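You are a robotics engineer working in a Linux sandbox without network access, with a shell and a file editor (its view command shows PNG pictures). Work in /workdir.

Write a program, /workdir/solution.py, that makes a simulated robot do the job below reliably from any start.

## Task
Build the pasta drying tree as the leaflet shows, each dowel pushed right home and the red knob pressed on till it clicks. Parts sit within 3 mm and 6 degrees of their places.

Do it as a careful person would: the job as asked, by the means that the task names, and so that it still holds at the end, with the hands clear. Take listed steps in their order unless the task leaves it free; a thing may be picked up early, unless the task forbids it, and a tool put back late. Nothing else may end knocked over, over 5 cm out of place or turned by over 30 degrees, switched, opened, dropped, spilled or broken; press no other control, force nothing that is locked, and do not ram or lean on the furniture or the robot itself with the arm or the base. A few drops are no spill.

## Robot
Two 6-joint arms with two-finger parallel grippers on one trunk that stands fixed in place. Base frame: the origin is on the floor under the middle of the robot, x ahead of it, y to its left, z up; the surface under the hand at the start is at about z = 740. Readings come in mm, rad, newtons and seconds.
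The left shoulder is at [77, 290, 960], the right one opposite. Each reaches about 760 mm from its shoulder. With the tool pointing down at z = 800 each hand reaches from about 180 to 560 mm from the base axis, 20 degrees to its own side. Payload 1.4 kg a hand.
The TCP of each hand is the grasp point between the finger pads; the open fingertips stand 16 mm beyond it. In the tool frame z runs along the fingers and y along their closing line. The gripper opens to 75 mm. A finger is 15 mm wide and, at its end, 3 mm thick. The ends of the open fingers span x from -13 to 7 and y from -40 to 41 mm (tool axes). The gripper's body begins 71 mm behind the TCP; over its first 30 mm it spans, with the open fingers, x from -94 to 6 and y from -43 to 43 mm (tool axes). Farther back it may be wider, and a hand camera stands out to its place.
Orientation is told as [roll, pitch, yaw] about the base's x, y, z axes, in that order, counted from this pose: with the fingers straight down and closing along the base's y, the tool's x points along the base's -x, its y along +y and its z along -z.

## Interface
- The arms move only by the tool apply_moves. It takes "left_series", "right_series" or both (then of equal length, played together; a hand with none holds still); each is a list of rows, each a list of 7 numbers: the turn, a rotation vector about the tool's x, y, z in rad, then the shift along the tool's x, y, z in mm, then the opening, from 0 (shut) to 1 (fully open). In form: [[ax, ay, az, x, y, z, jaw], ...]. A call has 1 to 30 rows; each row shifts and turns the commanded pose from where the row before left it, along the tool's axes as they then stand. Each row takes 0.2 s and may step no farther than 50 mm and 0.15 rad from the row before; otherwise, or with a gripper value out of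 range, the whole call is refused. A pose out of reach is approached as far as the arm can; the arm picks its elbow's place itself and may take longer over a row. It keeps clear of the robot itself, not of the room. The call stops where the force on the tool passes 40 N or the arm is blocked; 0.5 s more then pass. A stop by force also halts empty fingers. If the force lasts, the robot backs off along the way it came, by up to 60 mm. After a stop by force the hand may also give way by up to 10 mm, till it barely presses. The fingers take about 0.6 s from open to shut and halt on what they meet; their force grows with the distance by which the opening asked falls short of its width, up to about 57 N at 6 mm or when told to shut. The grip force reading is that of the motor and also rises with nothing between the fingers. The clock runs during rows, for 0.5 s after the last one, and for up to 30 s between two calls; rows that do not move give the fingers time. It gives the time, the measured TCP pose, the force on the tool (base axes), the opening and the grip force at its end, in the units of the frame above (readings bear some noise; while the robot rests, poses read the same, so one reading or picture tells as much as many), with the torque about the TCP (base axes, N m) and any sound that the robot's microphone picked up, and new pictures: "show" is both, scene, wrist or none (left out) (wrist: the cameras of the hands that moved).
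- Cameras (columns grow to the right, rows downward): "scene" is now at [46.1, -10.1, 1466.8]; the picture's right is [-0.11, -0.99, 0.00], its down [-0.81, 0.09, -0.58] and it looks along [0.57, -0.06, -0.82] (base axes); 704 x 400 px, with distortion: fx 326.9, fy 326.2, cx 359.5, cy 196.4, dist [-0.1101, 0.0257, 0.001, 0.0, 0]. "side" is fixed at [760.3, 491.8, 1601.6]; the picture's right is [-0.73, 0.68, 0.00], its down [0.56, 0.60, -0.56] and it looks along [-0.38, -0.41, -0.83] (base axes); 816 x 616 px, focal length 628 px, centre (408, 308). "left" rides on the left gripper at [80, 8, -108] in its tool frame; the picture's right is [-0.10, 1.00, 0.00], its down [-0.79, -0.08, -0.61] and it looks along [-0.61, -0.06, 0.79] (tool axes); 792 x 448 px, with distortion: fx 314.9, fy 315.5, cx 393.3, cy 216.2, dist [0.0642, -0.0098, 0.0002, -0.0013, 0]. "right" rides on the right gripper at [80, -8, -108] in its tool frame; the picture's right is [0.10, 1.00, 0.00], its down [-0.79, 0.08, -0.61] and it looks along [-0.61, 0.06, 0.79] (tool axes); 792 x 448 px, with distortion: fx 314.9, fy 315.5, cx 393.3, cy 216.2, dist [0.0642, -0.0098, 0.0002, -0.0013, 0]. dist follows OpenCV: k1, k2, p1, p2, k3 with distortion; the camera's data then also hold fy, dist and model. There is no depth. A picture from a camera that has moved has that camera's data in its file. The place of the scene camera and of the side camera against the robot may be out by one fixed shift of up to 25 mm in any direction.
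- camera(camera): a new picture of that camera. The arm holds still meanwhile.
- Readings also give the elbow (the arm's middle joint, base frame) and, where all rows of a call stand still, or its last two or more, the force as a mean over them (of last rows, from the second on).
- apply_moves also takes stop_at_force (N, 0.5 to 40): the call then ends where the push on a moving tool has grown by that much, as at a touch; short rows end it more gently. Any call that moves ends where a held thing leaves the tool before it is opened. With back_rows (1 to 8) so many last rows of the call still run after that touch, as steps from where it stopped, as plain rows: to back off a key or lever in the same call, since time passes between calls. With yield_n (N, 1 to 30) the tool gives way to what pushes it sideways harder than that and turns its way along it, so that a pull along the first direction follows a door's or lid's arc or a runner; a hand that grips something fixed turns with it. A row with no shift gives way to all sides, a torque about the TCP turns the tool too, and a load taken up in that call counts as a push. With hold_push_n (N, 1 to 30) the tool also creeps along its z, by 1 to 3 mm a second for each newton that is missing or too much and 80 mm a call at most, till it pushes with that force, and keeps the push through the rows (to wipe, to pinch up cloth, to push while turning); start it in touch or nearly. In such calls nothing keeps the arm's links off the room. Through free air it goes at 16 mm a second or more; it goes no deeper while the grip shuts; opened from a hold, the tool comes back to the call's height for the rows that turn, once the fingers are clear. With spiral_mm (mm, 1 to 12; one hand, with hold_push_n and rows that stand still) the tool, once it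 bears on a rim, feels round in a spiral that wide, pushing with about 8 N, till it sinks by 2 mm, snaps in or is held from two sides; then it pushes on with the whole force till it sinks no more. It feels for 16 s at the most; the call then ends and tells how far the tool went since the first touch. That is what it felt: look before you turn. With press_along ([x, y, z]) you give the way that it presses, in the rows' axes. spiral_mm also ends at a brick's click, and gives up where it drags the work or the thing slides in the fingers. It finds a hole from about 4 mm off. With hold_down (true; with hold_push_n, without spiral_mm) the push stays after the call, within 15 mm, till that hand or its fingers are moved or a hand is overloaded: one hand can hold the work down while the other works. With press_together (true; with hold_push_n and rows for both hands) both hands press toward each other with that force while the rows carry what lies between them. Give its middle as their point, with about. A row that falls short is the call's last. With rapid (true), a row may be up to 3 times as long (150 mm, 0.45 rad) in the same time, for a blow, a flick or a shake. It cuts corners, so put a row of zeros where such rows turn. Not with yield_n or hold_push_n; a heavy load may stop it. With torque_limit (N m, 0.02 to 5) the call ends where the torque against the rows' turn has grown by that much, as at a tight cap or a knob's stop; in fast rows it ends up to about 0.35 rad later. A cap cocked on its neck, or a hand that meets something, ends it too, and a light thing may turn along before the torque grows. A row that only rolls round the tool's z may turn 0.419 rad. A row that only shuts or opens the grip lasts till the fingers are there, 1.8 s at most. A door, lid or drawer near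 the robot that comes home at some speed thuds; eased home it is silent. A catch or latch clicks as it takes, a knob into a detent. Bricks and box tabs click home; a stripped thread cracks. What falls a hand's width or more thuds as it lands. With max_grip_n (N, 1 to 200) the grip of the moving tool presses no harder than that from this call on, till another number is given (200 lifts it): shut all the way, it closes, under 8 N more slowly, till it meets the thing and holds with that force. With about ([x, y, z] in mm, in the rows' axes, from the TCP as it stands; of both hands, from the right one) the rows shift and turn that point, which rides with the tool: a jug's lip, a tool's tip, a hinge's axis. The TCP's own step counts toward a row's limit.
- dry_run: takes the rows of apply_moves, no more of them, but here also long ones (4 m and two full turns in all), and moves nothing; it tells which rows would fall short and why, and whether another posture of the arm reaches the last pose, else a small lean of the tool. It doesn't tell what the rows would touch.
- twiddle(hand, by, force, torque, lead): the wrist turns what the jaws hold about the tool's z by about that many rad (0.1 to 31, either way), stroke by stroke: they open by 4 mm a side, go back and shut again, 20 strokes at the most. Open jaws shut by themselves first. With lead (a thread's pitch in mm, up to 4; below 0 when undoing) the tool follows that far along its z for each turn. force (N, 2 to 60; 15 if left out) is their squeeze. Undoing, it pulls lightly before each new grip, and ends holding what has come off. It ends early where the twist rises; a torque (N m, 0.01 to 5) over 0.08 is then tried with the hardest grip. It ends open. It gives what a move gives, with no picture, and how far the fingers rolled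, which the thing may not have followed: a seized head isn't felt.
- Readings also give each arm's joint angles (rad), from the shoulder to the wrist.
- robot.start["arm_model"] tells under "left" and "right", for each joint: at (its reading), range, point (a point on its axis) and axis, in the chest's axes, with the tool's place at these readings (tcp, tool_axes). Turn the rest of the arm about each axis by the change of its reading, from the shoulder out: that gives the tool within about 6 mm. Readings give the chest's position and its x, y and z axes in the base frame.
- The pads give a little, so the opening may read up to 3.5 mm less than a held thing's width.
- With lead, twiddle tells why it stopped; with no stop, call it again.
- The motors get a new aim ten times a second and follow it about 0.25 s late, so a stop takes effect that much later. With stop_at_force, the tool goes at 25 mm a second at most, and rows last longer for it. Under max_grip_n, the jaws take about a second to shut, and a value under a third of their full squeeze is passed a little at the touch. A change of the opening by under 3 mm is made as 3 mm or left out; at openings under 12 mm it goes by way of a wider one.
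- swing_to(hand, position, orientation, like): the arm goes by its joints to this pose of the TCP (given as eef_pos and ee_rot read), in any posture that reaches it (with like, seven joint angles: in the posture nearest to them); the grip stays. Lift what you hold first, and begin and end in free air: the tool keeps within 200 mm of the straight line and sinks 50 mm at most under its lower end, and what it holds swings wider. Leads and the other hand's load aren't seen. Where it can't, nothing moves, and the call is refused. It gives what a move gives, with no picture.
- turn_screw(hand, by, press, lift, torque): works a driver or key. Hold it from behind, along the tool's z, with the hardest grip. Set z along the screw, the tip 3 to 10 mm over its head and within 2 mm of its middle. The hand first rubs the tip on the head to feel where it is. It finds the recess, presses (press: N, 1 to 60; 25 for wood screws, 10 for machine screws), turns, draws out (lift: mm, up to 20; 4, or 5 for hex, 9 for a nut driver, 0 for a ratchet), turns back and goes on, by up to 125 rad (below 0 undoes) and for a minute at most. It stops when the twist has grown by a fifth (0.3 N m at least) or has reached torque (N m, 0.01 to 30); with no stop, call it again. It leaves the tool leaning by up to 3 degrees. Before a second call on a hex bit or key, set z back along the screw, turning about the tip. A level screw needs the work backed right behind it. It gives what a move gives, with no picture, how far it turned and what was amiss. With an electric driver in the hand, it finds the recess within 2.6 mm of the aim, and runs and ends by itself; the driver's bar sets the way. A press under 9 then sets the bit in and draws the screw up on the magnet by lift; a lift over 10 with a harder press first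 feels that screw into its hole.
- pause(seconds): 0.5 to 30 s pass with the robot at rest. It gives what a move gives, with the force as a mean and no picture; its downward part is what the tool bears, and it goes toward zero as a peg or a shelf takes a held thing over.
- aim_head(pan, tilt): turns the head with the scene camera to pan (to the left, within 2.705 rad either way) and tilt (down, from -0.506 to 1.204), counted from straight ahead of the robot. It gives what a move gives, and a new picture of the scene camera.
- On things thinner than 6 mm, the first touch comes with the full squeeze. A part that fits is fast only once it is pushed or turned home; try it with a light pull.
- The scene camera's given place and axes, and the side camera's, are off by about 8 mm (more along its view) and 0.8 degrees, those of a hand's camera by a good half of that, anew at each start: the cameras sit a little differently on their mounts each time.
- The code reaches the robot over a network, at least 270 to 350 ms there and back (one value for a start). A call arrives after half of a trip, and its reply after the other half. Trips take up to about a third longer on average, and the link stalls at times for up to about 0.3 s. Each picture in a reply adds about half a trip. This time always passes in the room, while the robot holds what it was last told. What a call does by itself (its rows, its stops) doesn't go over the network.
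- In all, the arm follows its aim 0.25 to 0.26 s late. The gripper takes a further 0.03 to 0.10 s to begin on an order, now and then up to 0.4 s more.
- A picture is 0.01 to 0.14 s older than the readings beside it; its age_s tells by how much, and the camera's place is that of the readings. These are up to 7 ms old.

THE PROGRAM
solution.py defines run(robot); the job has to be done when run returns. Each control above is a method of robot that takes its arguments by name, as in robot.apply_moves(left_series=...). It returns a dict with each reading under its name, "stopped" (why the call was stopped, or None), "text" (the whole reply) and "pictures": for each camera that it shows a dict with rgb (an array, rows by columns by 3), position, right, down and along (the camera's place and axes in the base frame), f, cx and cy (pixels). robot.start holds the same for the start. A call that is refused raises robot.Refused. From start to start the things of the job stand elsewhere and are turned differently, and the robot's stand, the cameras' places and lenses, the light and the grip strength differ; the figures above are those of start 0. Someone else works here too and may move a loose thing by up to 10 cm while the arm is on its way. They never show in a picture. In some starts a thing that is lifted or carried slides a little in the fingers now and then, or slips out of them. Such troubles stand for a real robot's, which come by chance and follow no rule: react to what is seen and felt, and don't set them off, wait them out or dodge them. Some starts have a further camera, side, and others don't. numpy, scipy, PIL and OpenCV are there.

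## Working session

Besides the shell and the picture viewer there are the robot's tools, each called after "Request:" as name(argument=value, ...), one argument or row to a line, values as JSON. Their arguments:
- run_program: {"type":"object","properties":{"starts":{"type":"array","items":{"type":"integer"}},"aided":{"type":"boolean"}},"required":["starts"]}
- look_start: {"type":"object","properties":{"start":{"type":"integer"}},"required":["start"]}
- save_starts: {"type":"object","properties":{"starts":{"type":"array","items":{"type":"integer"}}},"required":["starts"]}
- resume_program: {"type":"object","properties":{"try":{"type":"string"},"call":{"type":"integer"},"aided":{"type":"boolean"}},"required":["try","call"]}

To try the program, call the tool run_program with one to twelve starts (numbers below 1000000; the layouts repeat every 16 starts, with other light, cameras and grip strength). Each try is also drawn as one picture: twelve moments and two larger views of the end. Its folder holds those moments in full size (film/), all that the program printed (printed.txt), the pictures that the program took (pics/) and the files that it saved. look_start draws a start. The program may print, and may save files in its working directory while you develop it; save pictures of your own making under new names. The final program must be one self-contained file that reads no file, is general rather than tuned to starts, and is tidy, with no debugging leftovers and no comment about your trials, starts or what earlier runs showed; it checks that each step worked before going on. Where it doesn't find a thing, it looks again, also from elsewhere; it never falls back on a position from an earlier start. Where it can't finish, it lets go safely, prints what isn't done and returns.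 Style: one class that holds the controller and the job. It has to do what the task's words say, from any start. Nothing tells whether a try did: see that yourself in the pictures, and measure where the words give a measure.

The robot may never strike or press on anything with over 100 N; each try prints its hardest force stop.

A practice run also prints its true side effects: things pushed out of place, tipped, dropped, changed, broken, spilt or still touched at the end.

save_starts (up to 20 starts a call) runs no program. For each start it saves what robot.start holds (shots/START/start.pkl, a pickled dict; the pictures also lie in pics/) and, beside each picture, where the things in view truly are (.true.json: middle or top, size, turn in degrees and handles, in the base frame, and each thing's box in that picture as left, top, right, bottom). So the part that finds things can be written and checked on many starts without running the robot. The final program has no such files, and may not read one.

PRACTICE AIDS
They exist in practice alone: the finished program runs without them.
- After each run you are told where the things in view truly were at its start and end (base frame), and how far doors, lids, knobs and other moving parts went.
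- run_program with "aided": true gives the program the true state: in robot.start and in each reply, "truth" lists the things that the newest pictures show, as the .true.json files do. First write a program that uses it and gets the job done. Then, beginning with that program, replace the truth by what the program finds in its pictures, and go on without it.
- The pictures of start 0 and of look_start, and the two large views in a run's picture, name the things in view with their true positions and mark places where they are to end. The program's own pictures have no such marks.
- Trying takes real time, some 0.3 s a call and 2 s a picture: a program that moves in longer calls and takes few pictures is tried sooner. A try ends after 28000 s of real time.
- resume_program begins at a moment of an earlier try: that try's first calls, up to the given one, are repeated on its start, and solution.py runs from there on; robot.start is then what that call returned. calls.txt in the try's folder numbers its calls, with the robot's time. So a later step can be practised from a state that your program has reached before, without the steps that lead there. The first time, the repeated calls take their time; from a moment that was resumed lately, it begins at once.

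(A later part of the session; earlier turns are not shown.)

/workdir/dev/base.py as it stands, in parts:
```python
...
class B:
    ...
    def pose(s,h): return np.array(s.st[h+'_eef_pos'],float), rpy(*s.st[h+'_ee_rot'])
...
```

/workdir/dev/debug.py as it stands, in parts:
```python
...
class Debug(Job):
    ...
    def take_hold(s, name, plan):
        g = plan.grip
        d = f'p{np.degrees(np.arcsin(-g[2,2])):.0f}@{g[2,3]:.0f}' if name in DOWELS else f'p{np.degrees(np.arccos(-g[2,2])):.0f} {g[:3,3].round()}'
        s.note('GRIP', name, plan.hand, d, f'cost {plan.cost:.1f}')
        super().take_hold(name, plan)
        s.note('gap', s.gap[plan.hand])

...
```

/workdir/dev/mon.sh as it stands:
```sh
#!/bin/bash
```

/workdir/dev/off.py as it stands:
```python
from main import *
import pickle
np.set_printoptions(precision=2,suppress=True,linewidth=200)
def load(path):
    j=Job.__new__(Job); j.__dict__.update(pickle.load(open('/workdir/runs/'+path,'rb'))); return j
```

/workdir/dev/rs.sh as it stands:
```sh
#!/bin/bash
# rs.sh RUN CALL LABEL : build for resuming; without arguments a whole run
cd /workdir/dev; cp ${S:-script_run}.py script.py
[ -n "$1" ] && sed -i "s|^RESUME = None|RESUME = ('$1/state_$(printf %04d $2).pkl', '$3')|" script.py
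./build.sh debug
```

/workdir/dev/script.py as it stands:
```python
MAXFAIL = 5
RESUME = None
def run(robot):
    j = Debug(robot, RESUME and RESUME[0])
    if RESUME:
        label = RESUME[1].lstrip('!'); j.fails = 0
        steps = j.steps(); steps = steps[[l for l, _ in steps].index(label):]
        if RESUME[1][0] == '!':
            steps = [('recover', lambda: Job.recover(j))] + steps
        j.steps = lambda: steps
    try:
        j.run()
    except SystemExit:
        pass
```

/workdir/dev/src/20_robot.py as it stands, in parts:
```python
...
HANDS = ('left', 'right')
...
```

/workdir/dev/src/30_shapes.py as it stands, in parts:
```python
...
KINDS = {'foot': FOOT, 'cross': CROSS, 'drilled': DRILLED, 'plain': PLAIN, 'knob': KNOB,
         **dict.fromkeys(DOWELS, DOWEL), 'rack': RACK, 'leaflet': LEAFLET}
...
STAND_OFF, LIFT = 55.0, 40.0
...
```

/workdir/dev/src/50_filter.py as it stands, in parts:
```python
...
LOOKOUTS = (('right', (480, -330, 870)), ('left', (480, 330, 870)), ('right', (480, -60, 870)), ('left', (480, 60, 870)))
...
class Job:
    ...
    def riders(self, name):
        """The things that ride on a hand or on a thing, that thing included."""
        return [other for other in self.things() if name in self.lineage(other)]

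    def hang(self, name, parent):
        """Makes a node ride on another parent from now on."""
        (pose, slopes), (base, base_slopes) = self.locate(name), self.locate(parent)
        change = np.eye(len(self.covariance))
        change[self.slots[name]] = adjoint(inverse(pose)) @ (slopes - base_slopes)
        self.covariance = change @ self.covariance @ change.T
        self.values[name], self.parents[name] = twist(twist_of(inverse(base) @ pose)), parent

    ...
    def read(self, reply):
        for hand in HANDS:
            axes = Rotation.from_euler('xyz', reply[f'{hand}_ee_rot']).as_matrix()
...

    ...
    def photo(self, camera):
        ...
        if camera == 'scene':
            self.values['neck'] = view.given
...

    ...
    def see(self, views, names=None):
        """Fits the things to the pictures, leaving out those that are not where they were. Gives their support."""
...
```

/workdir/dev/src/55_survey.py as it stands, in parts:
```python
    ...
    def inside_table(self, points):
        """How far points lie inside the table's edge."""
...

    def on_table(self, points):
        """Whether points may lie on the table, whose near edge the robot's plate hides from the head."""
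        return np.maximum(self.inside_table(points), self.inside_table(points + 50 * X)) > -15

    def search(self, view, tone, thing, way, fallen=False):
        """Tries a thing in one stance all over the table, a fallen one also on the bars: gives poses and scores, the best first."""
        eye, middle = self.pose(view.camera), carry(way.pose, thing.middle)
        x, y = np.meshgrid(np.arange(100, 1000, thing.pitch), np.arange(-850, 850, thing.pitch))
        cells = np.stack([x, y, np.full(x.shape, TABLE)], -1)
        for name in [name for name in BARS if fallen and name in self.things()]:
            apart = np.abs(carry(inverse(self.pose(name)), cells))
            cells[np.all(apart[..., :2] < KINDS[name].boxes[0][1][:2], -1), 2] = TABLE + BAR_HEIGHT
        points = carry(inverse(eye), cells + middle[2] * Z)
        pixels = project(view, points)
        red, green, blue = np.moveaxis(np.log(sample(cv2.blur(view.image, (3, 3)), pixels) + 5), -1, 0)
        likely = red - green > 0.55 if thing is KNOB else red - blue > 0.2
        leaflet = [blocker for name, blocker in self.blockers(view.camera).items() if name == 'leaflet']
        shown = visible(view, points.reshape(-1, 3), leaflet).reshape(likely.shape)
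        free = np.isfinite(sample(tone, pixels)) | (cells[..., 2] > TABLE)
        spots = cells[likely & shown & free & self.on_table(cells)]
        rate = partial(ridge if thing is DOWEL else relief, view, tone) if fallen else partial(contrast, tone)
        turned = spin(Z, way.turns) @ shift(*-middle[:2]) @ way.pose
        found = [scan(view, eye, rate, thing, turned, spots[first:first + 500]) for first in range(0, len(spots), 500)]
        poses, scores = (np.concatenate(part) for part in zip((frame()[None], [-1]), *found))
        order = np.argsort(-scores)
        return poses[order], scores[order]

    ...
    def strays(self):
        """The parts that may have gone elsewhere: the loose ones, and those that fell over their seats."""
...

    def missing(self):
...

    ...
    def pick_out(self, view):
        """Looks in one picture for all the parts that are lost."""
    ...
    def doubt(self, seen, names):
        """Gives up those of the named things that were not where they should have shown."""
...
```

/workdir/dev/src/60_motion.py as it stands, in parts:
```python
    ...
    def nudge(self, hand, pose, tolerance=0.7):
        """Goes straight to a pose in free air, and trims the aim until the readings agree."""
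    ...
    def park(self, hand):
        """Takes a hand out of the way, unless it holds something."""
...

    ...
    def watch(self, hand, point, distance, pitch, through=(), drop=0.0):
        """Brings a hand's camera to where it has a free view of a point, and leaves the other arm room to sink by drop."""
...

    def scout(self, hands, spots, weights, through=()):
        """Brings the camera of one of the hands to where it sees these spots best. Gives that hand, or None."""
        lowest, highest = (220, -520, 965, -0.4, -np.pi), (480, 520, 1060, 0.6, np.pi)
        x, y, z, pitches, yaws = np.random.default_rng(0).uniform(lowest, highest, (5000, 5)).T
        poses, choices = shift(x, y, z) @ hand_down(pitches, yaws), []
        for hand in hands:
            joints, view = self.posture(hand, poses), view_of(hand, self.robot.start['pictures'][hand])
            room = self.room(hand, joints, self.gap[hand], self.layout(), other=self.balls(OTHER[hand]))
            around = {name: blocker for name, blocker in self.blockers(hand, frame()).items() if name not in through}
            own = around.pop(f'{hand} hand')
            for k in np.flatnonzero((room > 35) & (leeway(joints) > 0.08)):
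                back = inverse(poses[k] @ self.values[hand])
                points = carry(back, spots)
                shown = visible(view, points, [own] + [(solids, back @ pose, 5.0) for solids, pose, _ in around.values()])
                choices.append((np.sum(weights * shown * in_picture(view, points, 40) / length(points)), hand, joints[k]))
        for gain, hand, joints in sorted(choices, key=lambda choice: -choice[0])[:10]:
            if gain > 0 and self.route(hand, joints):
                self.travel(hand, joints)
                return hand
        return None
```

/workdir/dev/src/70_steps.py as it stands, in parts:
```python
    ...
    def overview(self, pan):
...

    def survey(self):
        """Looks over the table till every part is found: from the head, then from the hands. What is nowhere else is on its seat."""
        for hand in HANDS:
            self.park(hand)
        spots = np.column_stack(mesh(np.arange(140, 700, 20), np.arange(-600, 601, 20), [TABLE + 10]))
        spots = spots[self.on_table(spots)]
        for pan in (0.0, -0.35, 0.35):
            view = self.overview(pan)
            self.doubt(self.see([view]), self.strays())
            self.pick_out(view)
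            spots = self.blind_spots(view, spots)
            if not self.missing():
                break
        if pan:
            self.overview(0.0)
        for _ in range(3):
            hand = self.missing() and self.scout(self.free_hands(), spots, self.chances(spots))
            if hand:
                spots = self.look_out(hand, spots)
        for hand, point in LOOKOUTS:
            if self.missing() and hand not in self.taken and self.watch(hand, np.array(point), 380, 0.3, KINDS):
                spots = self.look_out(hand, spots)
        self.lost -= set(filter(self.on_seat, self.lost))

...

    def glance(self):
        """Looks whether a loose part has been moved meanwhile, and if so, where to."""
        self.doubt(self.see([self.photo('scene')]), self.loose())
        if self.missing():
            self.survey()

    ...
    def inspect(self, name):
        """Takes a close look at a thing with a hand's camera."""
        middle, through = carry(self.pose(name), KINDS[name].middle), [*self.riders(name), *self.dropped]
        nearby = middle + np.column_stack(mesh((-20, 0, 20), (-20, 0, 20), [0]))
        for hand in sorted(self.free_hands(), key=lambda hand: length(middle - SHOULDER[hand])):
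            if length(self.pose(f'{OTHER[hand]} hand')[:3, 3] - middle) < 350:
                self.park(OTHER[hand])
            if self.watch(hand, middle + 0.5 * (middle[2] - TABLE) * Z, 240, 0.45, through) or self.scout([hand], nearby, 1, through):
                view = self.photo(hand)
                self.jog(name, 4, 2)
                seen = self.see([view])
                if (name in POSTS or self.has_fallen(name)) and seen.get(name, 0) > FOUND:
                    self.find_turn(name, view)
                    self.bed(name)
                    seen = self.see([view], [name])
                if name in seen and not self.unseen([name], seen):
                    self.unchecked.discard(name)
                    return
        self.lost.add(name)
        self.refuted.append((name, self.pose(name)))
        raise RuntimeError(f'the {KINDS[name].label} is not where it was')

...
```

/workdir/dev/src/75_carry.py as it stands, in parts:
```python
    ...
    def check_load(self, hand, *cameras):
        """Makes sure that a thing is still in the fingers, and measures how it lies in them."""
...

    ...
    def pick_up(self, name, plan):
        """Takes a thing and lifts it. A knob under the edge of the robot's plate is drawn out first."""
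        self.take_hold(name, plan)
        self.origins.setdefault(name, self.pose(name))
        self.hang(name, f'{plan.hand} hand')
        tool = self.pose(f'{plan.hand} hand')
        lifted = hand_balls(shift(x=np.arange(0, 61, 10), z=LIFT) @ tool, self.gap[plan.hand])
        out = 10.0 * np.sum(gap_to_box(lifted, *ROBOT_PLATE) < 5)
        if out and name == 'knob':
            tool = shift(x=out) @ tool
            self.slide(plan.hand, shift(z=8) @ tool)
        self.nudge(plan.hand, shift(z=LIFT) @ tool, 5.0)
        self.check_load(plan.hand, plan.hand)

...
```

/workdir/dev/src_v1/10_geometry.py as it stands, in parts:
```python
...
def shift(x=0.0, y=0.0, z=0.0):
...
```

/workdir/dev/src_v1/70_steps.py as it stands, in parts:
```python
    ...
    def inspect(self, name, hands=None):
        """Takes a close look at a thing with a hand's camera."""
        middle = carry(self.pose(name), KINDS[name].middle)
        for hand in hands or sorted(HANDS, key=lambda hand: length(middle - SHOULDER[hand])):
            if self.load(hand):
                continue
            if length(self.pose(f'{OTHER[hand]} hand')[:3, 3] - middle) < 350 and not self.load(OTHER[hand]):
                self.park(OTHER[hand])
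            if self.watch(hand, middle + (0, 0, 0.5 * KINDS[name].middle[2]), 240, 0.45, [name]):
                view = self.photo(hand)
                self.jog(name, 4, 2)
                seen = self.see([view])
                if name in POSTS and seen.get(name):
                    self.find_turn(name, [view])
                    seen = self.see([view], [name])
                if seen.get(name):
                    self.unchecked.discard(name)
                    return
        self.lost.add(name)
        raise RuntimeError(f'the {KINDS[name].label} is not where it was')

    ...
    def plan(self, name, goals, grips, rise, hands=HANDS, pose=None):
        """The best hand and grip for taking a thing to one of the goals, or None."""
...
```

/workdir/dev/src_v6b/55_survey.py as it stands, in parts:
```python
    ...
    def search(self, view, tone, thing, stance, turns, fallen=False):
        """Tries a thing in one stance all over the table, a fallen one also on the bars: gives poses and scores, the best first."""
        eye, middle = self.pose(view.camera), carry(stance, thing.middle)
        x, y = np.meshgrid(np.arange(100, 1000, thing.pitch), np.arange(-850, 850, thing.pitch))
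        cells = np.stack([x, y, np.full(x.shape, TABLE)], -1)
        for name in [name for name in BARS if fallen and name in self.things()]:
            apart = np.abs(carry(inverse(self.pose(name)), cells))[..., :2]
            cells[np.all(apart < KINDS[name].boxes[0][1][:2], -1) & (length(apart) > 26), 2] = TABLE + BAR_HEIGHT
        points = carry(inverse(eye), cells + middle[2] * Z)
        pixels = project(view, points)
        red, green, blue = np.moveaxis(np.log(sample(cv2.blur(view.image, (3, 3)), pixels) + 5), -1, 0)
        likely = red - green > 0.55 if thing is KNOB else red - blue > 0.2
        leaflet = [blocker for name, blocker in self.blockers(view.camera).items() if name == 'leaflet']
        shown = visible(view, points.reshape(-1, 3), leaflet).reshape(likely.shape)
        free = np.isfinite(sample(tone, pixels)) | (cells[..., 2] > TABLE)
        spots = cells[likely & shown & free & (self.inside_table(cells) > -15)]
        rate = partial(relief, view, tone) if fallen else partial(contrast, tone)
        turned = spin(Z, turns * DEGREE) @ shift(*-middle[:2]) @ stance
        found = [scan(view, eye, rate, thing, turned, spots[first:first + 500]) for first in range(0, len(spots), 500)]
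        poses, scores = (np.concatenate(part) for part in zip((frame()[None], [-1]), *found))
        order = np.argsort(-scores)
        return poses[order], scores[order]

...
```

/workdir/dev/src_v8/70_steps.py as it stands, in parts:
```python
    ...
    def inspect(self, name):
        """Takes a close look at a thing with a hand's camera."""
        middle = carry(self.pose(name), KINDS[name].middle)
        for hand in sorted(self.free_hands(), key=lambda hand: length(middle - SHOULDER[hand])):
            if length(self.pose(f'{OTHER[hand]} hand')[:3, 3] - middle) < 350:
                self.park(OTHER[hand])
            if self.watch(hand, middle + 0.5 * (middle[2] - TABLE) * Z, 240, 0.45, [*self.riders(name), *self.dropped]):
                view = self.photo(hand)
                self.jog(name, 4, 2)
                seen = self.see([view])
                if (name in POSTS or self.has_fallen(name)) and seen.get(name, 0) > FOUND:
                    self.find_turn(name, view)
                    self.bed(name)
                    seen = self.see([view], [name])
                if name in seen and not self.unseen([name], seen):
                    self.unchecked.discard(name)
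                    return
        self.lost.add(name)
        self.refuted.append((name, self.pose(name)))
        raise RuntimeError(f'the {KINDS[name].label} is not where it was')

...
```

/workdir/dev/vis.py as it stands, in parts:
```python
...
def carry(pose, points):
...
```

```bash
cd /workdir/dev; ls -la src_v8 src_v7; cp -r src /workdir/dev/src_v9a; rm -rf /tmp/v8; mkdir /tmp/v8; cp src/*.py /tmp/v8/; cat > /tmp/rev.py <<'E'
import glob
def P(k): return glob.glob(f'/tmp/v8/{k}*.py')[0]
def sub(k,a,b):
    s=open(P(k)).read(); assert a in s,(k,a[:50]); open(P(k),'w').write(s.replace(a,b,1))
def between(k,a,b,new):
    s=open(P(k)).read(); i=s.index(a); j=s.index(b,i) if b else len(s); open(P(k),'w').write(s[:i]+new+s[j:])
sub('55','free & self.on_table(cells)]','free & (self.inside_table(cells) > -15)]')
between('55','    def on_table','    def search(','')
s=open(P('60')).read(); i=s.index('\n    def scout'); j=s.index('        return None\n',i)+len('        return None\n'); open(P('60'),'w').write(s[:i]+s[j:])
between('70','    def survey(self):','    def glance(self):','''    def survey(self):
        """Looks over the table till every part is found: from the head, then from the hands. What is nowhere else is on its seat."""
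        for hand in HANDS:
            self.park(hand)
        for pan in (0.0, -0.35, 0.35):
            view = self.overview(pan)
            self.doubt(self.see([view]), self.strays())
            self.pick_out(view)
            if not self.missing():
                break
        if pan:
            self.overview(0.0)
        for hand, point in LOOKOUTS:
            if self.missing() and hand not in self.taken and self.watch(hand, np.array(point), 380, 0.3, KINDS):
                view = self.photo(hand)
                self.see([view])
                self.pick_out(view)
                self.park(hand)
        self.lost -= set(filter(self.on_seat, self.lost))

''')
between('70','        middle, through =','        for hand in sorted','        middle = carry(self.pose(name), KINDS[name].middle)\n')
sub('70',"240, 0.45, through) or self.scout([hand], nearby, 1, through):","240, 0.45, [*self.riders(name), *self.dropped]):")
between('75','        """Takes a thing and lifts it','        self.check_load(plan.hand, plan.hand)','''        self.take_hold(name, plan)
        self.origins.setdefault(name, self.pose(name))
        self.hang(name, f'{plan.hand} hand')
        self.nudge(plan.hand, shift(z=LIFT) @ self.pose(f'{plan.hand} hand'), 5.0)
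''')
E
python3 /tmp/rev.py; cat /tmp/v8/[1-9]*.py | md5sum; echo "expected d13744f92b876e759ae76fd0163f958c"
```

```text
src_v7:
total 8
drwxr-xr-x  2 agent agent 4096 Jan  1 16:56 .
drwxr-xr-x 14 agent agent 4096 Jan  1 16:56 ..

src_v8:
total 8
drwxr-xr-x  2 agent agent 4096 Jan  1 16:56 .
drwxr-xr-x 14 agent agent 4096 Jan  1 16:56 ..
d13744f92b876e759ae76fd0163f958c  -
expected d13744f92b876e759ae76fd0163f958c
```

```bash
cd /workdir/dev; cp /tmp/v8/*.py src_v8/; cat src_v8/[1-9]*.py > solution_v8.py; cp solution_v8.py ../solution_v8_backup.txt; md5sum solution_v8.py; rm slid.pkl; ./rs.sh; cat mon.sh; sed -n 150,200p debug.py; python3 -c "import ast;ast.parse(open('/workdir/solution.py').read())"
```

```text
d13744f92b876e759ae76fd0163f958c  solution_v8.py
#!/bin/bash
        for t in s.robot.truth or []:
            name = TRUE.get(t['name'])
            if name in s.things():
                P = s.pose(name); c = carry(P, np.array([0, 0, t['size'][2] / 2]))
                out.append(f"{name} {c - t['centre']} {wrapped(np.degrees(heading(P[:3, 0])) - t['yaw'], 360 if name == 'drilled' else 180):.1f} tilt{t['tilt']}")
        s.note('errors', ' | '.join(out))


exec(open('/workdir/dev/script.py').read())
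```

Request:
run_program(
  starts=[50,58,82,51],
  aided=true,
)

```text
start 50: the program ran to its end; ended at 490 s after 162 calls; force stops 0; side effects: none; picture: runs/048_start50/film.png
truly, at the start (base frame, mm): pegged foot bar middle [437.0, -69.0, 768.0], turned -46.0 degrees; cross bar middle [250.0, -438.0, 755.0], turned 145.0 degrees; plain post middle [260.0, 64.0, 800.0], turned 20.0 degrees; drilled post middle [299.0, -237.0, 828.0], turned 173.0 degrees; dowel middle [211.0, 246.0, 761.0], turned -94.0 degrees; dowel middle [251.0, 243.0, 761.0], turned -94.0 degrees; dowel middle [291.0, 241.0, 761.0], turned -94.0 degrees; dowel middle [330.0, 238.0, 761.0], turned -94.0 degrees; dowel middle [370.0, 235.0, 761.0], turned -94.0 degrees; dowel middle [410.0, 232.0, 761.0], turned -94.0 degrees; dowel middle [450.0, 229.0, 761.0], turned -94.0 degrees; dowel middle [490.0, 226.0, 761.0], turned -94.0 degrees; top knob middle [213.0, -96.0, 758.0], turned 90.0 degrees; dowel rest middle [350.0, 236.0, 751.0], turned -94.0 degrees; leaflet middle [663.0, 379.0, 873.0], turned -90.0 degrees
truly, at the end (base frame, mm): pegged foot bar middle [437.0, -69.0, 768.0], turned -46.0 degrees; cross bar middle [250.0, -439.0, 755.0], turned 145.0 degrees; plain post middle [260.0, 64.0, 800.0], turned 20.0 degrees; drilled post middle [406.0, -272.0, 760.0], turned -137.0 degrees; dowel middle [211.0, 246.0, 761.0], turned -94.0 degrees; dowel middle [251.0, 243.0, 761.0], turned -94.0 degrees; dowel middle [291.0, 241.0, 761.0], turned -94.0 degrees; dowel middle [330.0, 238.0, 761.0], turned -94.0 degrees; dowel middle [370.0, 235.0, 761.0], turned -94.0 degrees; dowel middle [410.0, 232.0, 761.0], turned -94.0 degrees;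 dowel middle [450.0, 229.0, 761.0], turned -94.0 degrees; dowel middle [490.0, 226.0, 761.0], turned -94.0 degrees; top knob middle [404.0, -436.0, 758.0], turned 75.0 degrees; dowel rest middle [350.0, 236.0, 751.0], turned -94.0 degrees
Trouble with the foot bar: the foot bar is not where it was
Trouble with the foot bar: the foot bar is not where it was
Trouble with the foot bar: the foot bar is not where it was
Trouble with the foot bar: the cross bar is not where it was
Trouble with the foot bar: the cross bar is not where it was

start 58: the program ran to its end; ended at 1432 s after 754 calls; force stops 0; side effects: none; picture: runs/048_start58/film.png
truly, at the start (base frame, mm): pegged foot bar middle [610.0, 108.0, 768.0], turned -162.0 degrees; cross bar middle [456.0, -114.0, 755.0], turned -153.0 degrees; plain post middle [400.0, 165.0, 800.0], turned -64.0 degrees; drilled post middle [269.0, -208.0, 828.0], turned -80.0 degrees; dowel middle [325.0, 392.0, 761.0], turned -103.0 degrees; dowel middle [364.0, 382.0, 761.0], turned -103.0 degrees; dowel middle [403.0, 373.0, 761.0], turned -103.0 degrees; dowel middle [442.0, 364.0, 761.0], turned -103.0 degrees; dowel middle [481.0, 355.0, 761.0], turned -103.0 degrees; dowel middle [520.0, 345.0, 761.0], turned -103.0 degrees; dowel middle [559.0, 336.0, 761.0], turned -103.0 degrees; dowel middle [597.0, 327.0, 761.0], turned -103.0 degrees; top knob middle [364.0, -323.0, 758.0], turned -161.0 degrees; dowel rest middle [461.0, 359.0, 751.0], turned -103.0 degrees
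truly, at the end (base frame, mm): pegged foot bar middle [398.0, -36.0, 768.0], turned 60.0 degrees; cross bar middle [398.0, -36.0, 755.0], turned 60.0 degrees; plain post middle [398.0, -36.0, 830.0], turned -122.0 degrees; drilled post middle [398.0, -36.0, 953.0], turned -123.0 degrees; dowel middle [326.0, 8.0, 907.0], turned 148.0 degrees; dowel middle [316.0, -56.0, 922.0], turned -167.0 degrees; dowel middle [354.0, -108.0, 937.0], turned -121.0 degrees; dowel middle [418.0, -118.0, 952.0], turned -76.0 degrees; dowel middle [470.0, -80.0, 967.0], turned -31.0 degrees; dowel middle [480.0, -19.0, 983.0], turned 12.0 degrees; dowel middle [443.0, 34.0, 999.0], turned 58.0 degrees; dowel middle [381.0, 46.0, 1014.0], turned 102.0 degrees; top knob middle [398.0, -36.0, 1049.0], turned -133.0 degrees; dowel rest middle [461.0, 359.0, 751.0], turned -103.0 degrees; ribbed roller middle [287.0, -785.0, 766.0], turned -90.0 degrees; smooth roller middle [352.0, -785.0, 766.0], turned -90.0 degrees

start 82: the program ran to its end; ended at 759 s after 245 calls; force stops 0; side effects: none; picture: runs/048_start82/film.png
truly, at the start (base frame, mm): pegged foot bar middle [437.0, -69.0, 768.0], turned -46.0 degrees; cross bar middle [250.0, -438.0, 755.0], turned 145.0 degrees; plain post middle [260.0, 64.0, 800.0], turned 20.0 degrees; drilled post middle [299.0, -237.0, 828.0], turned 173.0 degrees; dowel middle [211.0, 246.0, 761.0], turned -94.0 degrees; dowel middle [251.0, 243.0, 761.0], turned -94.0 degrees; dowel middle [291.0, 241.0, 761.0], turned -94.0 degrees; dowel middle [330.0, 238.0, 761.0], turned -94.0 degrees; dowel middle [370.0, 235.0, 761.0], turned -94.0 degrees; dowel middle [410.0, 232.0, 761.0], turned -94.0 degrees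; dowel middle [450.0, 229.0, 761.0], turned -94.0 degrees; dowel middle [490.0, 226.0, 761.0], turned -94.0 degrees; top knob middle [213.0, -96.0, 758.0], turned 90.0 degrees; dowel rest middle [350.0, 236.0, 751.0], turned -94.0 degrees
truly, at the end (base frame, mm): pegged foot bar middle [535.0, -268.0, 768.0], turned -180.0 degrees; cross bar middle [251.0, -440.0, 755.0], turned 144.0 degrees; plain post middle [260.0, 64.0, 800.0], turned 20.0 degrees; drilled post middle [415.0, -453.0, 760.0], turned -46.0 degrees; dowel middle [211.0, 246.0, 761.0], turned -94.0 degrees; dowel middle [251.0, 243.0, 761.0], turned -94.0 degrees; dowel middle [291.0, 241.0, 761.0], turned -94.0 degrees; dowel middle [330.0, 238.0, 761.0], turned -94.0 degrees; dowel middle [370.0, 235.0, 761.0], turned -94.0 degrees; dowel middle [410.0, 232.0, 761.0], turned -94.0 degrees; dowel middle [450.0, 229.0, 761.0], turned -94.0 degrees; dowel middle [490.0, 226.0, 761.0], turned -94.0 degrees; top knob middle [348.0, -438.0, 758.0], turned 45.0 degrees; dowel rest middle [350.0, 236.0, 751.0], turned -94.0 degrees
Trouble with the foot bar: the foot bar is not where it was
Trouble with the foot bar: the drilled post is nowhere to be seen
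Trouble with the foot bar: the cross bar is not where it was
Trouble with the foot bar: the foot bar is not where it was
Trouble with the foot bar: the foot bar is not where it was

start 51: the program ran to its end; ended at 1560 s after 920 calls; force stops 0; side effects: none; picture: runs/048_start51/film.png
truly, at the start (base frame, mm): pegged foot bar middle [566.0, -100.0, 768.0], turned 171.0 degrees; cross bar middle [499.0, -200.0, 755.0], turned -93.0 degrees; plain post middle [534.0, -441.0, 800.0], turned 28.0 degrees; drilled post middle [440.0, -300.0, 828.0], turned -176.0 degrees; dowel middle [398.0, 262.0, 761.0], turned -118.0 degrees; dowel middle [434.0, 243.0, 761.0], turned -118.0 degrees; dowel middle [469.0, 224.0, 761.0], turned -118.0 degrees; dowel middle [504.0, 206.0, 761.0], turned -118.0 degrees; dowel middle [540.0, 187.0, 761.0], turned -118.0 degrees; dowel middle [575.0, 168.0, 761.0], turned -118.0 degrees; dowel middle [610.0, 149.0, 761.0], turned -118.0 degrees; dowel middle [645.0, 130.0, 761.0], turned -118.0 degrees; top knob middle [343.0, -54.0, 758.0], turned -114.0 degrees; dowel rest middle [522.0, 196.0, 751.0], turned -118.0 degrees
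truly, at the end (base frame, mm): pegged foot bar middle [434.0, -40.0, 768.0], turned -117.0 degrees; cross bar middle [434.0, -40.0, 755.0], turned 63.0 degrees; plain post middle [434.0, -40.0, 830.0], turned 62.0 degrees; drilled post middle [434.0, -40.0, 953.0], turned -119.0 degrees; dowel middle [361.0, 1.0, 907.0], turned 151.0 degrees; dowel middle [353.0, -64.0, 922.0], turned -163.0 degrees; dowel middle [393.0, -114.0, 937.0], turned -119.0 degrees; dowel middle [457.0, -121.0, 952.0], turned -74.0 degrees; dowel middle [507.0, -81.0, 967.0], turned -29.0 degrees; dowel middle [515.0, -18.0, 982.0], turned 16.0 degrees; dowel middle [476.0, 32.0, 999.0], turned 59.0 degrees; dowel middle [410.0, 40.0, 1013.0], turned 106.0 degrees; top knob middle [434.0, -40.0, 1049.0], turned -113.0 degrees
Trouble with dowel 4: the dowel is not home
```

```bash
cd /workdir/runs; cut -c1-230 048_start50/notes.txt | head -130
```

```text
[0 0s] STEP finding the parts
[0 0s] CHECKPOINT finding the parts
[10 16s] see s   0.0s
[10 16s] see s foot=29 MISSED foot 0.5s
[10 16s] see s cross=89  0.4s
[10 16s] see s drilled=16 MISSED drilled 0.4s
[10 16s] see s plain=67  0.3s
[10 16s] see s knob=100  0.2s
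[10 16s] see s d1=100  0.3s
[10 16s] see s d2=81  0.3s
[10 16s] see s d3=83  0.3s
[10 16s] see s d4=84  0.3s
[10 16s] see s d5=77  0.3s
[10 16s] see s d6=100  0.2s
[10 16s] see s d7=100  0.3s
[10 16s] see s d8=81  0.3s
[11 25s] see s cross=87 d1=100 d2=66 d3=86 d4=86 d5=81 d6=97 d7=99 d8=88 knob=100 plain=73  0.5s
[11 25s] see s foot=52  0.2s
[11 25s] see s drilled=8 MISSED drilled 0.2s
[12 28s] see s cross=87 d1=100 d2=74 d3=98 d4=88 d5=100 d6=100 d7=100 d8=83 foot=50 knob=100 plain=67  0.6s
[12 28s] see s drilled=7 MISSED drilled 0.2s
[16 46s] see r d2=97 d4=96 d8=100 knob=100  0.3s
[16 46s] see r drilled=50  0.2s
[18 58s] DONE finding the parts True 51s real 15s cpu 322MB
[18 58s] STEP the foot bar
[18 58s] CHECKPOINT the foot bar
[20 62s] see r cross=70 d1=92 d6=100 d7=84 foot=28 plain=41 MISSED foot plain 0.6s
[24 75s] see l foot=32 plain=10 MISSED foot plain 0.5s
[24 75s] FAIL the foot bar RuntimeError('the foot bar is not where it was') inspect:1523 < make_sure:1532 < choose_site:2016 < lay_foot:2041
[24 75s] CHECKPOINT failed
[27 87s] see s cross=86 d1=100 d2=70 d3=98 d4=84 d5=76 d6=100 d7=100 d8=86 drilled=7 knob=100 plain=71 MISSED drilled 1.0s
[27 87s] see s foot=56  0.2s
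[27 87s] see s drilled=7 MISSED drilled 0.2s
[28 90s] see s cross=82 d1=100 d2=73 d3=87 d4=79 d5=87 d6=90 d7=97 d8=86 foot=59 knob=100 plain=72  0.5s
[28 90s] see s drilled=7 MISSED drilled 0.2s
[29 93s] see s cross=89 d1=100 d2=85 d3=96 d4=85 d5=98 d6=100 d7=100 d8=88 foot=55 knob=100 plain=71  0.5s
[29 93s] see s drilled=8 MISSED drilled 0.2s
[33 110s] see r d2=99 d4=98 d8=99 knob=100  0.3s
[33 110s] see r drilled=45  0.2s
[37 125s] see r foot=31 MISSED foot 0.2s
[42 142s] see l foot=30 plain=6 MISSED foot plain 0.2s
[42 142s] FAIL the foot bar RuntimeError('the foot bar is not where it was') inspect:1523 < make_sure:1532 < choose_site:2016 < lay_foot:2041
[42 142s] CHECKPOINT failed
[45 156s] see s cross=90 d1=100 d2=71 d3=100 d4=86 d5=78 d6=100 d7=100 d8=88 drilled=10 knob=100 plain=12 MISSED drilled plain 1.0s
[45 156s] see s foot=51  0.4s
[45 156s] see s drilled=7 MISSED drilled 0.4s
[46 160s] see s cross=88 d1=100 d2=67 d3=86 d4=79 d5=89 d6=90 d7=97 d8=78 foot=60 knob=100  0.5s
[46 160s] see s drilled=9 MISSED drilled 0.2s
[46 160s] see s plain=77  0.2s
[47 164s] see s cross=87 d1=100 d2=78 d3=98 d4=84 d5=98 d6=100 d7=100 d8=79 foot=47 knob=100 plain=62  0.5s
[47 164s] see s drilled=9 MISSED drilled 0.2s
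[51 181s] see r d2=96 d4=97 d8=100 knob=100  0.3s
[51 181s] see r drilled=57  0.2s
[55 196s] see r foot=35 plain=66 MISSED foot 0.3s
[59 209s] see l foot=42 plain=39 MISSED foot plain 0.3s
[59 209s] FAIL the foot bar RuntimeError('the foot bar is not where it was') inspect:1523 < make_sure:1532 < choose_site:2016 < lay_foot:2041
[59 209s] CHECKPOINT failed
[62 221s] see s cross=89 d1=100 d2=65 d3=100 d4=77 d5=89 d6=100 d7=100 d8=92 drilled=8 knob=100 plain=62 MISSED drilled 1.0s
[62 221s] see s foot=54  0.2s
[62 221s] see s drilled=8 MISSED drilled 0.2s
[63 224s] see s cross=87 d1=100 d2=67 d3=88 d4=78 d5=86 d6=89 d7=100 d8=84 foot=54 knob=100 plain=75  0.5s
[63 224s] see s drilled=7 MISSED drilled 0.2s
[64 227s] see s cross=89 d1=100 d2=63 d3=100 d4=67 d5=100 d6=100 d7=100 d8=81 foot=51 knob=100 plain=65  0.5s
[64 227s] see s drilled=8 MISSED drilled 0.2s
[68 244s] see r d2=92 d4=98 d8=97 knob=100  0.3s
[68 244s] see r drilled=53  0.2s
[72 259s] see r foot=30 plain=28 MISSED foot plain 0.2s
[76 272s] see l foot=56 plain=33 MISSED plain 0.4s
[80 288s] see r cross=66 d1=99 d2=100 d4=100 drilled=4 foot=100 knob=96 plain=48 MISSED drilled 0.8s
[80 288s] see r plain=48  0.1s
[80 288s] GRIP plain right p88 [ 5.  0. 23.] cost 5.6
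[82 296s] see r cross=47 d2=99 drilled=80 foot=100 knob=96 plain=100  0.6s
[84 299s] see r d2=98 drilled=80 foot=100 knob=89 plain=100  0.4s
[87 304s] miss right hand [0.5 0.9 0.6] [ 0.   0.  -0.1]
[88 306s] gap 39.7
[90 308s] see r d2=97 drilled=82 foot=100 knob=90  0.4s
[90 308s] refit plain 1.00 merit 73 73 73 73 73 73 67 73 1.4s
[93 316s] see r cross=100  0.1s
[93 316s] refit plain 1.00 merit 96 0.1s
[98 323s] see r cross=100  0.1s
[98 323s] refit plain 0.98 merit 96 0.1s
[101 327s] see r cross=100 plain=98  0.2s
[103 332s] see r cross=46 d2=98 d3=94 d4=97 d5=91 d8=96 drilled=41 foot=100 knob=100 plain=16 MISSED drilled plain 0.9s
[103 332s] GRIP knob right p20 [ 2.  0. 26.] cost 1.2
[105 338s] see r cross=34 knob=100 MISSED cross 0.6s
[107 340s] see r cross=9 knob=100 MISSED cross 0.2s
[109 344s] miss right hand [-0.4  0.6 -0.7] [-0.   0.  -0.1]
[110 346s] gap 29.4
[112 348s] see r cross=13 MISSED cross 0.3s
[112 348s] refit knob 1.00 merit 96 0.1s
[115 354s] see r cross=33 foot=100 plain=16 MISSED cross plain 0.3s
[115 354s] refit knob 1.00 merit 96 0.1s
[121 363s] see r foot=100 plain=17 MISSED plain 0.3s
[121 363s] refit knob 1.00 merit 96 0.1s
[124 367s] see r cross=24 foot=100 knob=100 plain=18 MISSED cross plain 0.5s
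[126 372s] see r cross=64 d1=95 d3=99 d5=100 d6=97 d7=96 d8=100 drilled=83  0.4s
[126 372s] GRIP cross right p10 [ 0. 47. 23.] cost 2.5
[128 378s] see r cross=14 knob=100 plain=26 MISSED cross plain 0.3s
[128 378s] see r cross=20 MISSED cross 0.1s
[128 378s] FAIL the foot bar RuntimeError('the cross bar is not where it was') confirm:1563 < take_hold:1623 < take_hold:2256 < pick_up:1663 < put_aside:1757 < lay_foot:2046
[128 378s] CHECKPOINT failed
[130 387s] see s d1=100 d2=72 d3=83 d4=90 d5=74 d6=99 d7=100 d8=90 drilled=7 foot=57 knob=100 plain=41 MISSED drilled plain 1.0s
[130 387s] see s cross=82  0.2s
[130 387s] see s drilled=29 MISSED drilled 0.2s
[130 387s] see s plain=80  0.2s
[131 390s] see s cross=72 d1=100 d2=63 d3=71 d4=83 d5=85 d6=93 d7=100 d8=88 foot=60 knob=100 plain=99  0.8s
[131 390s] see s drilled=40 MISSED drilled 0.2s
[132 393s] see s cross=89 d1=100 d2=68 d3=100 d4=81 d5=100 d6=100 d7=100 d8=83 foot=57 knob=99 plain=97  0.8s
[132 393s] see s drilled=46  0.2s
[135 399s] see r foot=30 knob=95 MISSED foot 0.3s
[139 412s] see l drilled=6 foot=63 knob=100 MISSED drilled 0.6s
[144 431s] see r cross=67 d1=100 d3=97 d5=99 d6=99 d7=98 d8=100 plain=100  0.7s
[144 431s] GRIP cross right p10 [ -0. -47.  23.] cost 2.2
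[146 437s] see r cross=22 drilled=21 knob=100 MISSED cross drilled 0.3s
[146 437s] see r cross=25 MISSED cross 0.1s
[146 437s] FAIL the foot bar RuntimeError('the cross bar is not where it was') confirm:1563 < take_hold:1623 < take_hold:2256 < pick_up:1663 < put_aside:1757 < lay_foot:2046
[146 437s] CHECKPOINT failed
[148 445s] see s d1=100 d2=72 d3=85 d4=89 d5=74 d6=100 d7=100 d8=88 drilled=48 foot=59 knob=98 plain=93  0.6s
[148 445s] see s cross=79  0.3s
[150 449s] see r foot=30 knob=95 MISSED foot 0.3s
[154 463s] see l drilled=8 foot=45 knob=82 MISSED drilled 0.6s
[160 483s] see r cross=54 d1=100 d3=100 d5=99 d6=100 d7=95 d8=100 plain=100  0.5s
[160 483s] GRIP cross right p10 [ -0. -47.  23.] cost 2.2
[162 489s] see r cross=17 drilled=18 knob=100 MISSED cross drilled 0.3s
[162 489s] see r cross=17 MISSED cross 0.1s
[162 489s] FAIL the foot bar RuntimeError('the cross bar is not where it was') confirm:1563 < take_hold:1623 < take_hold:2256 < pick_up:1663 < put_aside:1757 < lay_foot:2046
[162 489s] CHECKPOINT failed
```

```bash
cd /workdir/runs; cut -c1-230 048_start82/notes.txt | grep -v '] miss' | sed -n 15,120p
```

```text
[10 17s] see s d7=65  0.3s
[10 17s] see s d8=57  0.3s
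[11 25s] see s cross=79 d1=61 d2=61 d3=62 d4=58 d5=82 d6=71 d7=78 d8=62 knob=100 plain=73  0.5s
[11 25s] see s foot=57  0.2s
[11 25s] see s drilled=6 MISSED drilled 0.2s
[12 28s] see s cross=89 d1=100 d2=52 d3=62 d4=95 d5=100 d6=80 d7=67 d8=65 foot=45 knob=100 plain=60  0.6s
[12 28s] see s drilled=16 MISSED drilled 0.2s
[16 45s] see r d2=84 d3=98 d7=100 d8=99 knob=100  0.3s
[16 45s] see r drilled=29 MISSED drilled 0.4s
[21 70s] see r cross=68 d1=99 d4=4 d5=93 d7=93 foot=48 plain=61 MISSED d4 0.8s
[21 70s] see r drilled=86  0.1s
[23 81s] DONE finding the parts True 65s real 19s cpu 331MB
[23 81s] STEP the foot bar
[23 81s] CHECKPOINT the foot bar
[25 84s] see r cross=63 foot=32 plain=33 MISSED foot plain 0.4s
[30 101s] see l foot=38 plain=24 MISSED foot plain 0.3s
[30 101s] FAIL the foot bar RuntimeError('the foot bar is not where it was') inspect:1523 < make_sure:1532 < choose_site:2016 < lay_foot:2041
[30 101s] CHECKPOINT failed
[33 115s] see s cross=78 d1=66 d2=62 d3=56 d4=83 d5=80 d6=80 d7=75 d8=63 drilled=38 knob=100 plain=12 MISSED drilled plain 1.0s
[33 115s] see s foot=48  0.1s
[33 115s] see s drilled=8 MISSED drilled 0.2s
[33 115s] see s plain=65  0.1s
[34 119s] see s cross=81 d1=60 d2=60 d3=66 d4=61 d5=66 d6=59 d7=68 d8=64 foot=56 knob=100 plain=65  0.5s
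[34 119s] see s drilled=6 MISSED drilled 0.2s
[35 122s] see s cross=85 d1=98 d2=57 d3=54 d4=96 d5=97 d6=75 d7=65 d8=64 foot=48 knob=100 plain=59  0.5s
[35 122s] see s drilled=10 MISSED drilled 0.1s
[39 139s] see r d2=98 d3=96 d7=97 d8=98 knob=95  0.3s
[39 139s] see r drilled=27 MISSED drilled 0.2s
[44 162s] see l cross=44 d1=100 d2=100 d3=100 d4=100 d5=100 d6=100 d7=100 d8=100 knob=80  0.5s
[49 184s] see r cross=81 foot=41 knob=89 plain=50 MISSED foot 0.7s
[53 197s] see r cross=33 d1=97 d5=99 MISSED cross 0.3s
[56 205s] see l cross=67 d1=78 d5=84  0.2s
[59 213s] see r cross=61 d1=65 d2=100 d3=100 d4=95 d5=97 d6=98 d7=99 d8=68  0.4s
[62 224s] see l cross=38 d1=100 foot=37 plain=58 MISSED foot cross 0.4s
[64 231s] see s cross=82 d1=64 d2=60 d3=55 d4=85 d5=72 d6=72 d7=81 d8=60 foot=53 knob=100 plain=64  0.5s
[64 231s] see s drilled=8 MISSED drilled 0.2s
[65 233s] see s cross=76 d1=61 d2=59 d3=64 d4=57 d5=60 d6=61 d7=68 d8=59 foot=54 knob=100 plain=60  0.5s
[65 233s] see s drilled=7 MISSED drilled 0.3s
[66 236s] see s cross=90 d1=98 d2=51 d3=61 d4=77 d5=100 d6=80 d7=74 d8=60 foot=42 knob=95 plain=62 MISSED foot 1.0s
[66 236s] see s drilled=11 MISSED drilled 0.2s
[70 253s] see l cross=100 d2=95 d3=99 d8=100 knob=88 plain=46  0.3s
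[70 253s] see l foot=65  0.2s
[70 253s] see l drilled=28 MISSED drilled 0.2s
[75 276s] see r cross=69 d1=96 d2=99 d3=9 d5=100 d6=100 d7=100 d8=100 knob=91 MISSED d3 0.8s
[79 294s] see r cross=82 d1=95 d2=70 d3=17 d4=97 d5=100 d6=100 d7=100 d8=99 knob=95 MISSED d3 0.9s
[82 305s] see r cross=29 d1=96 d5=100 MISSED cross 0.3s
[85 312s] see l cross=67 d1=80 d5=85  0.3s
[88 321s] see r cross=69 d1=87 d2=100 d3=100 d4=97 d5=99 d6=98 d7=98 d8=83  0.4s
[91 331s] see l cross=72 d1=100 foot=43 plain=50  0.3s
[92 337s] FAIL the foot bar RuntimeError('the drilled post is nowhere to be seen') make_sure:1530 < lay_foot:2040
[92 337s] CHECKPOINT failed
[93 338s] see s cross=86 d1=72 d2=64 d3=56 d4=74 d5=80 d6=64 d7=76 d8=64 foot=51 knob=100 plain=68  0.6s
[93 338s] see s drilled=8 MISSED drilled 0.2s
[94 341s] see s cross=76 d1=64 d2=60 d3=62 d4=58 d5=60 d6=68 d7=69 d8=63 foot=52 knob=100 plain=61  0.6s
[94 341s] see s drilled=6 MISSED drilled 0.2s
[95 343s] see s cross=88 d1=100 d2=51 d3=55 d4=93 d5=95 d6=73 d7=74 d8=62 foot=41 knob=100 plain=62 MISSED foot 1.0s
[95 343s] see s drilled=50  0.2s
[98 356s] see r plain=40 MISSED plain 0.1s
[98 356s] see r foot=26 MISSED foot 0.2s
[102 378s] see r d2=94 d3=100 d8=99 drilled=52 knob=100  0.4s
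[106 398s] see l d2=98  0.1s
[109 408s] see r cross=30 d1=96 MISSED cross 0.4s
[112 415s] see l cross=64 d1=75 d5=87  0.3s
[115 424s] see r cross=65 d1=63 d2=100 d3=100 d4=98 d5=78 d6=98 d7=98 d8=92 drilled=45  0.9s
[118 434s] see l cross=50 d1=100 plain=53  0.3s
[120 441s] see s cross=80 d1=74 d2=52 d3=61 d4=71 d5=83 d6=71 d7=78 d8=57 drilled=23 knob=100 plain=67 MISSED drilled 1.1s
[120 441s] see s foot=47  0.2s
[120 441s] see s drilled=8 MISSED drilled 0.2s
[121 444s] see s cross=80 d1=61 d2=64 d3=57 d4=58 d5=73 d6=61 d7=71 d8=63 foot=58 knob=100 plain=61  0.6s
[121 444s] see s drilled=7 MISSED drilled 0.2s
[122 447s] see s cross=85 d1=97 d2=52 d3=60 d4=83 d5=100 d6=73 d7=74 d8=79 foot=47 knob=100 plain=53  0.5s
[122 447s] see s drilled=22 MISSED drilled 0.2s
[126 464s] see r d2=88 d3=98 d7=99 d8=99 knob=100  0.3s
[126 464s] see r drilled=42  0.2s
[130 479s] see r cross=39 foot=31 plain=32 MISSED foot cross plain 0.5s
[134 493s] see l foot=50 plain=41 MISSED plain 0.9s
[138 508s] see r cross=29 foot=26 plain=44 MISSED foot cross 0.5s
[138 508s] see r plain=48  0.2s
[138 508s] GRIP plain right p108 [-0. -5. 21.] cost 4.9
[140 519s] see r drilled=92 foot=100 knob=100 plain=100  0.3s
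[142 522s] see r drilled=100 foot=100 knob=83 plain=90  0.3s
[145 527s] gap 39.7
[148 531s] see r drilled=100 foot=100 knob=85  0.2s
[148 531s] refit plain 0.72 merit 91 91 91 91 91 91 91 91 1.6s
[151 537s] see r foot=100  0.1s
[151 537s] refit plain 0.81 merit 78 0.1s
[156 544s] see r foot=100  0.1s
[156 544s] refit plain 0.89 merit 92 0.1s
[159 549s] see r foot=100 plain=89  0.2s
[161 554s] see r cross=52 d1=100 d2=100 d3=95 d6=86 d7=97 d8=93 drilled=32 foot=100 knob=100 plain=100 MISSED drilled 0.9s
[161 554s] GRIP knob right p20 [ 2.  0. 26.] cost 1.4
[163 559s] see r cross=20 d2=100 knob=100 MISSED cross 0.4s
[165 562s] see r cross=27 d2=100 knob=100 MISSED cross 0.3s
[170 569s] gap 29.4
[172 571s] see r cross=31 d2=100 MISSED cross 0.2s
[172 571s] refit knob 1.00 merit 95 0.1s
[175 578s] see r cross=100 foot=38 plain=76 MISSED foot 0.4s
[175 578s] refit knob 1.00 merit 95 0.1s
[179 584s] see r cross=100 foot=46 plain=87  0.2s
[179 584s] refit knob 1.00 merit 96 0.1s
[182 588s] see r cross=100 foot=47 knob=100 plain=46  0.3s
[184 593s] see r cross=65 d1=98 d4=99 d5=100 d6=97 d7=99 d8=99 drilled=100  0.4s
[184 593s] GRIP cross right p0 [ 0. 46. 23.] cost 2.3
[186 600s] see r cross=61 d1=100 d4=100 d5=48  0.4s
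[188 603s] see r cross=62 d1=34 d4=100 d5=89 MISSED d1 0.6s
[191 608s] gap 49.8
```

```bash
cd /workdir/dev; cat replay.py | head -12; python3 replay.py 048_start50 10_2 10_4 11_1 20_1
```

```text
"""replay.py RUN CALL[_k] ... : redoes a look with the present code and draws it to /tmp/m.png"""
import sys,glob,time
from off import *
class Re(Job):
    def fit(s,sights):
        super().fit(sights)
        for x in sights:
            if len(x.picks): x.hits=(x.trust/(1+(x.errors/2)**4)).max(1)>0.25
    def support(s,name,sights):
        v=s.sup[name]=super().support(name,sights); s.first.setdefault(name,[Box(view=x.view,pixels=x.line.pixels,hits=x.hits) for x in sights]); s.final[name]=[Box(view=x.view,pixels=x.line.pixels,hits=x.hits) for x in sights]; return v
def unpack(v):
    v=Box(**v); v.image=cv2.imdecode(v.image,1).astype(np.float32)
10_2 0.2s foot=30
10_4 0.2s drilled=14
11_1 0.5s cross=90 d1=100 d2=66 d3=84 d4=90 d5=83 d6=98 d7=99 d8=87 knob=100 plain=73
20_1 0.6s cross=70 d1=92 d6=100 d7=84 foot=27 plain=41
```

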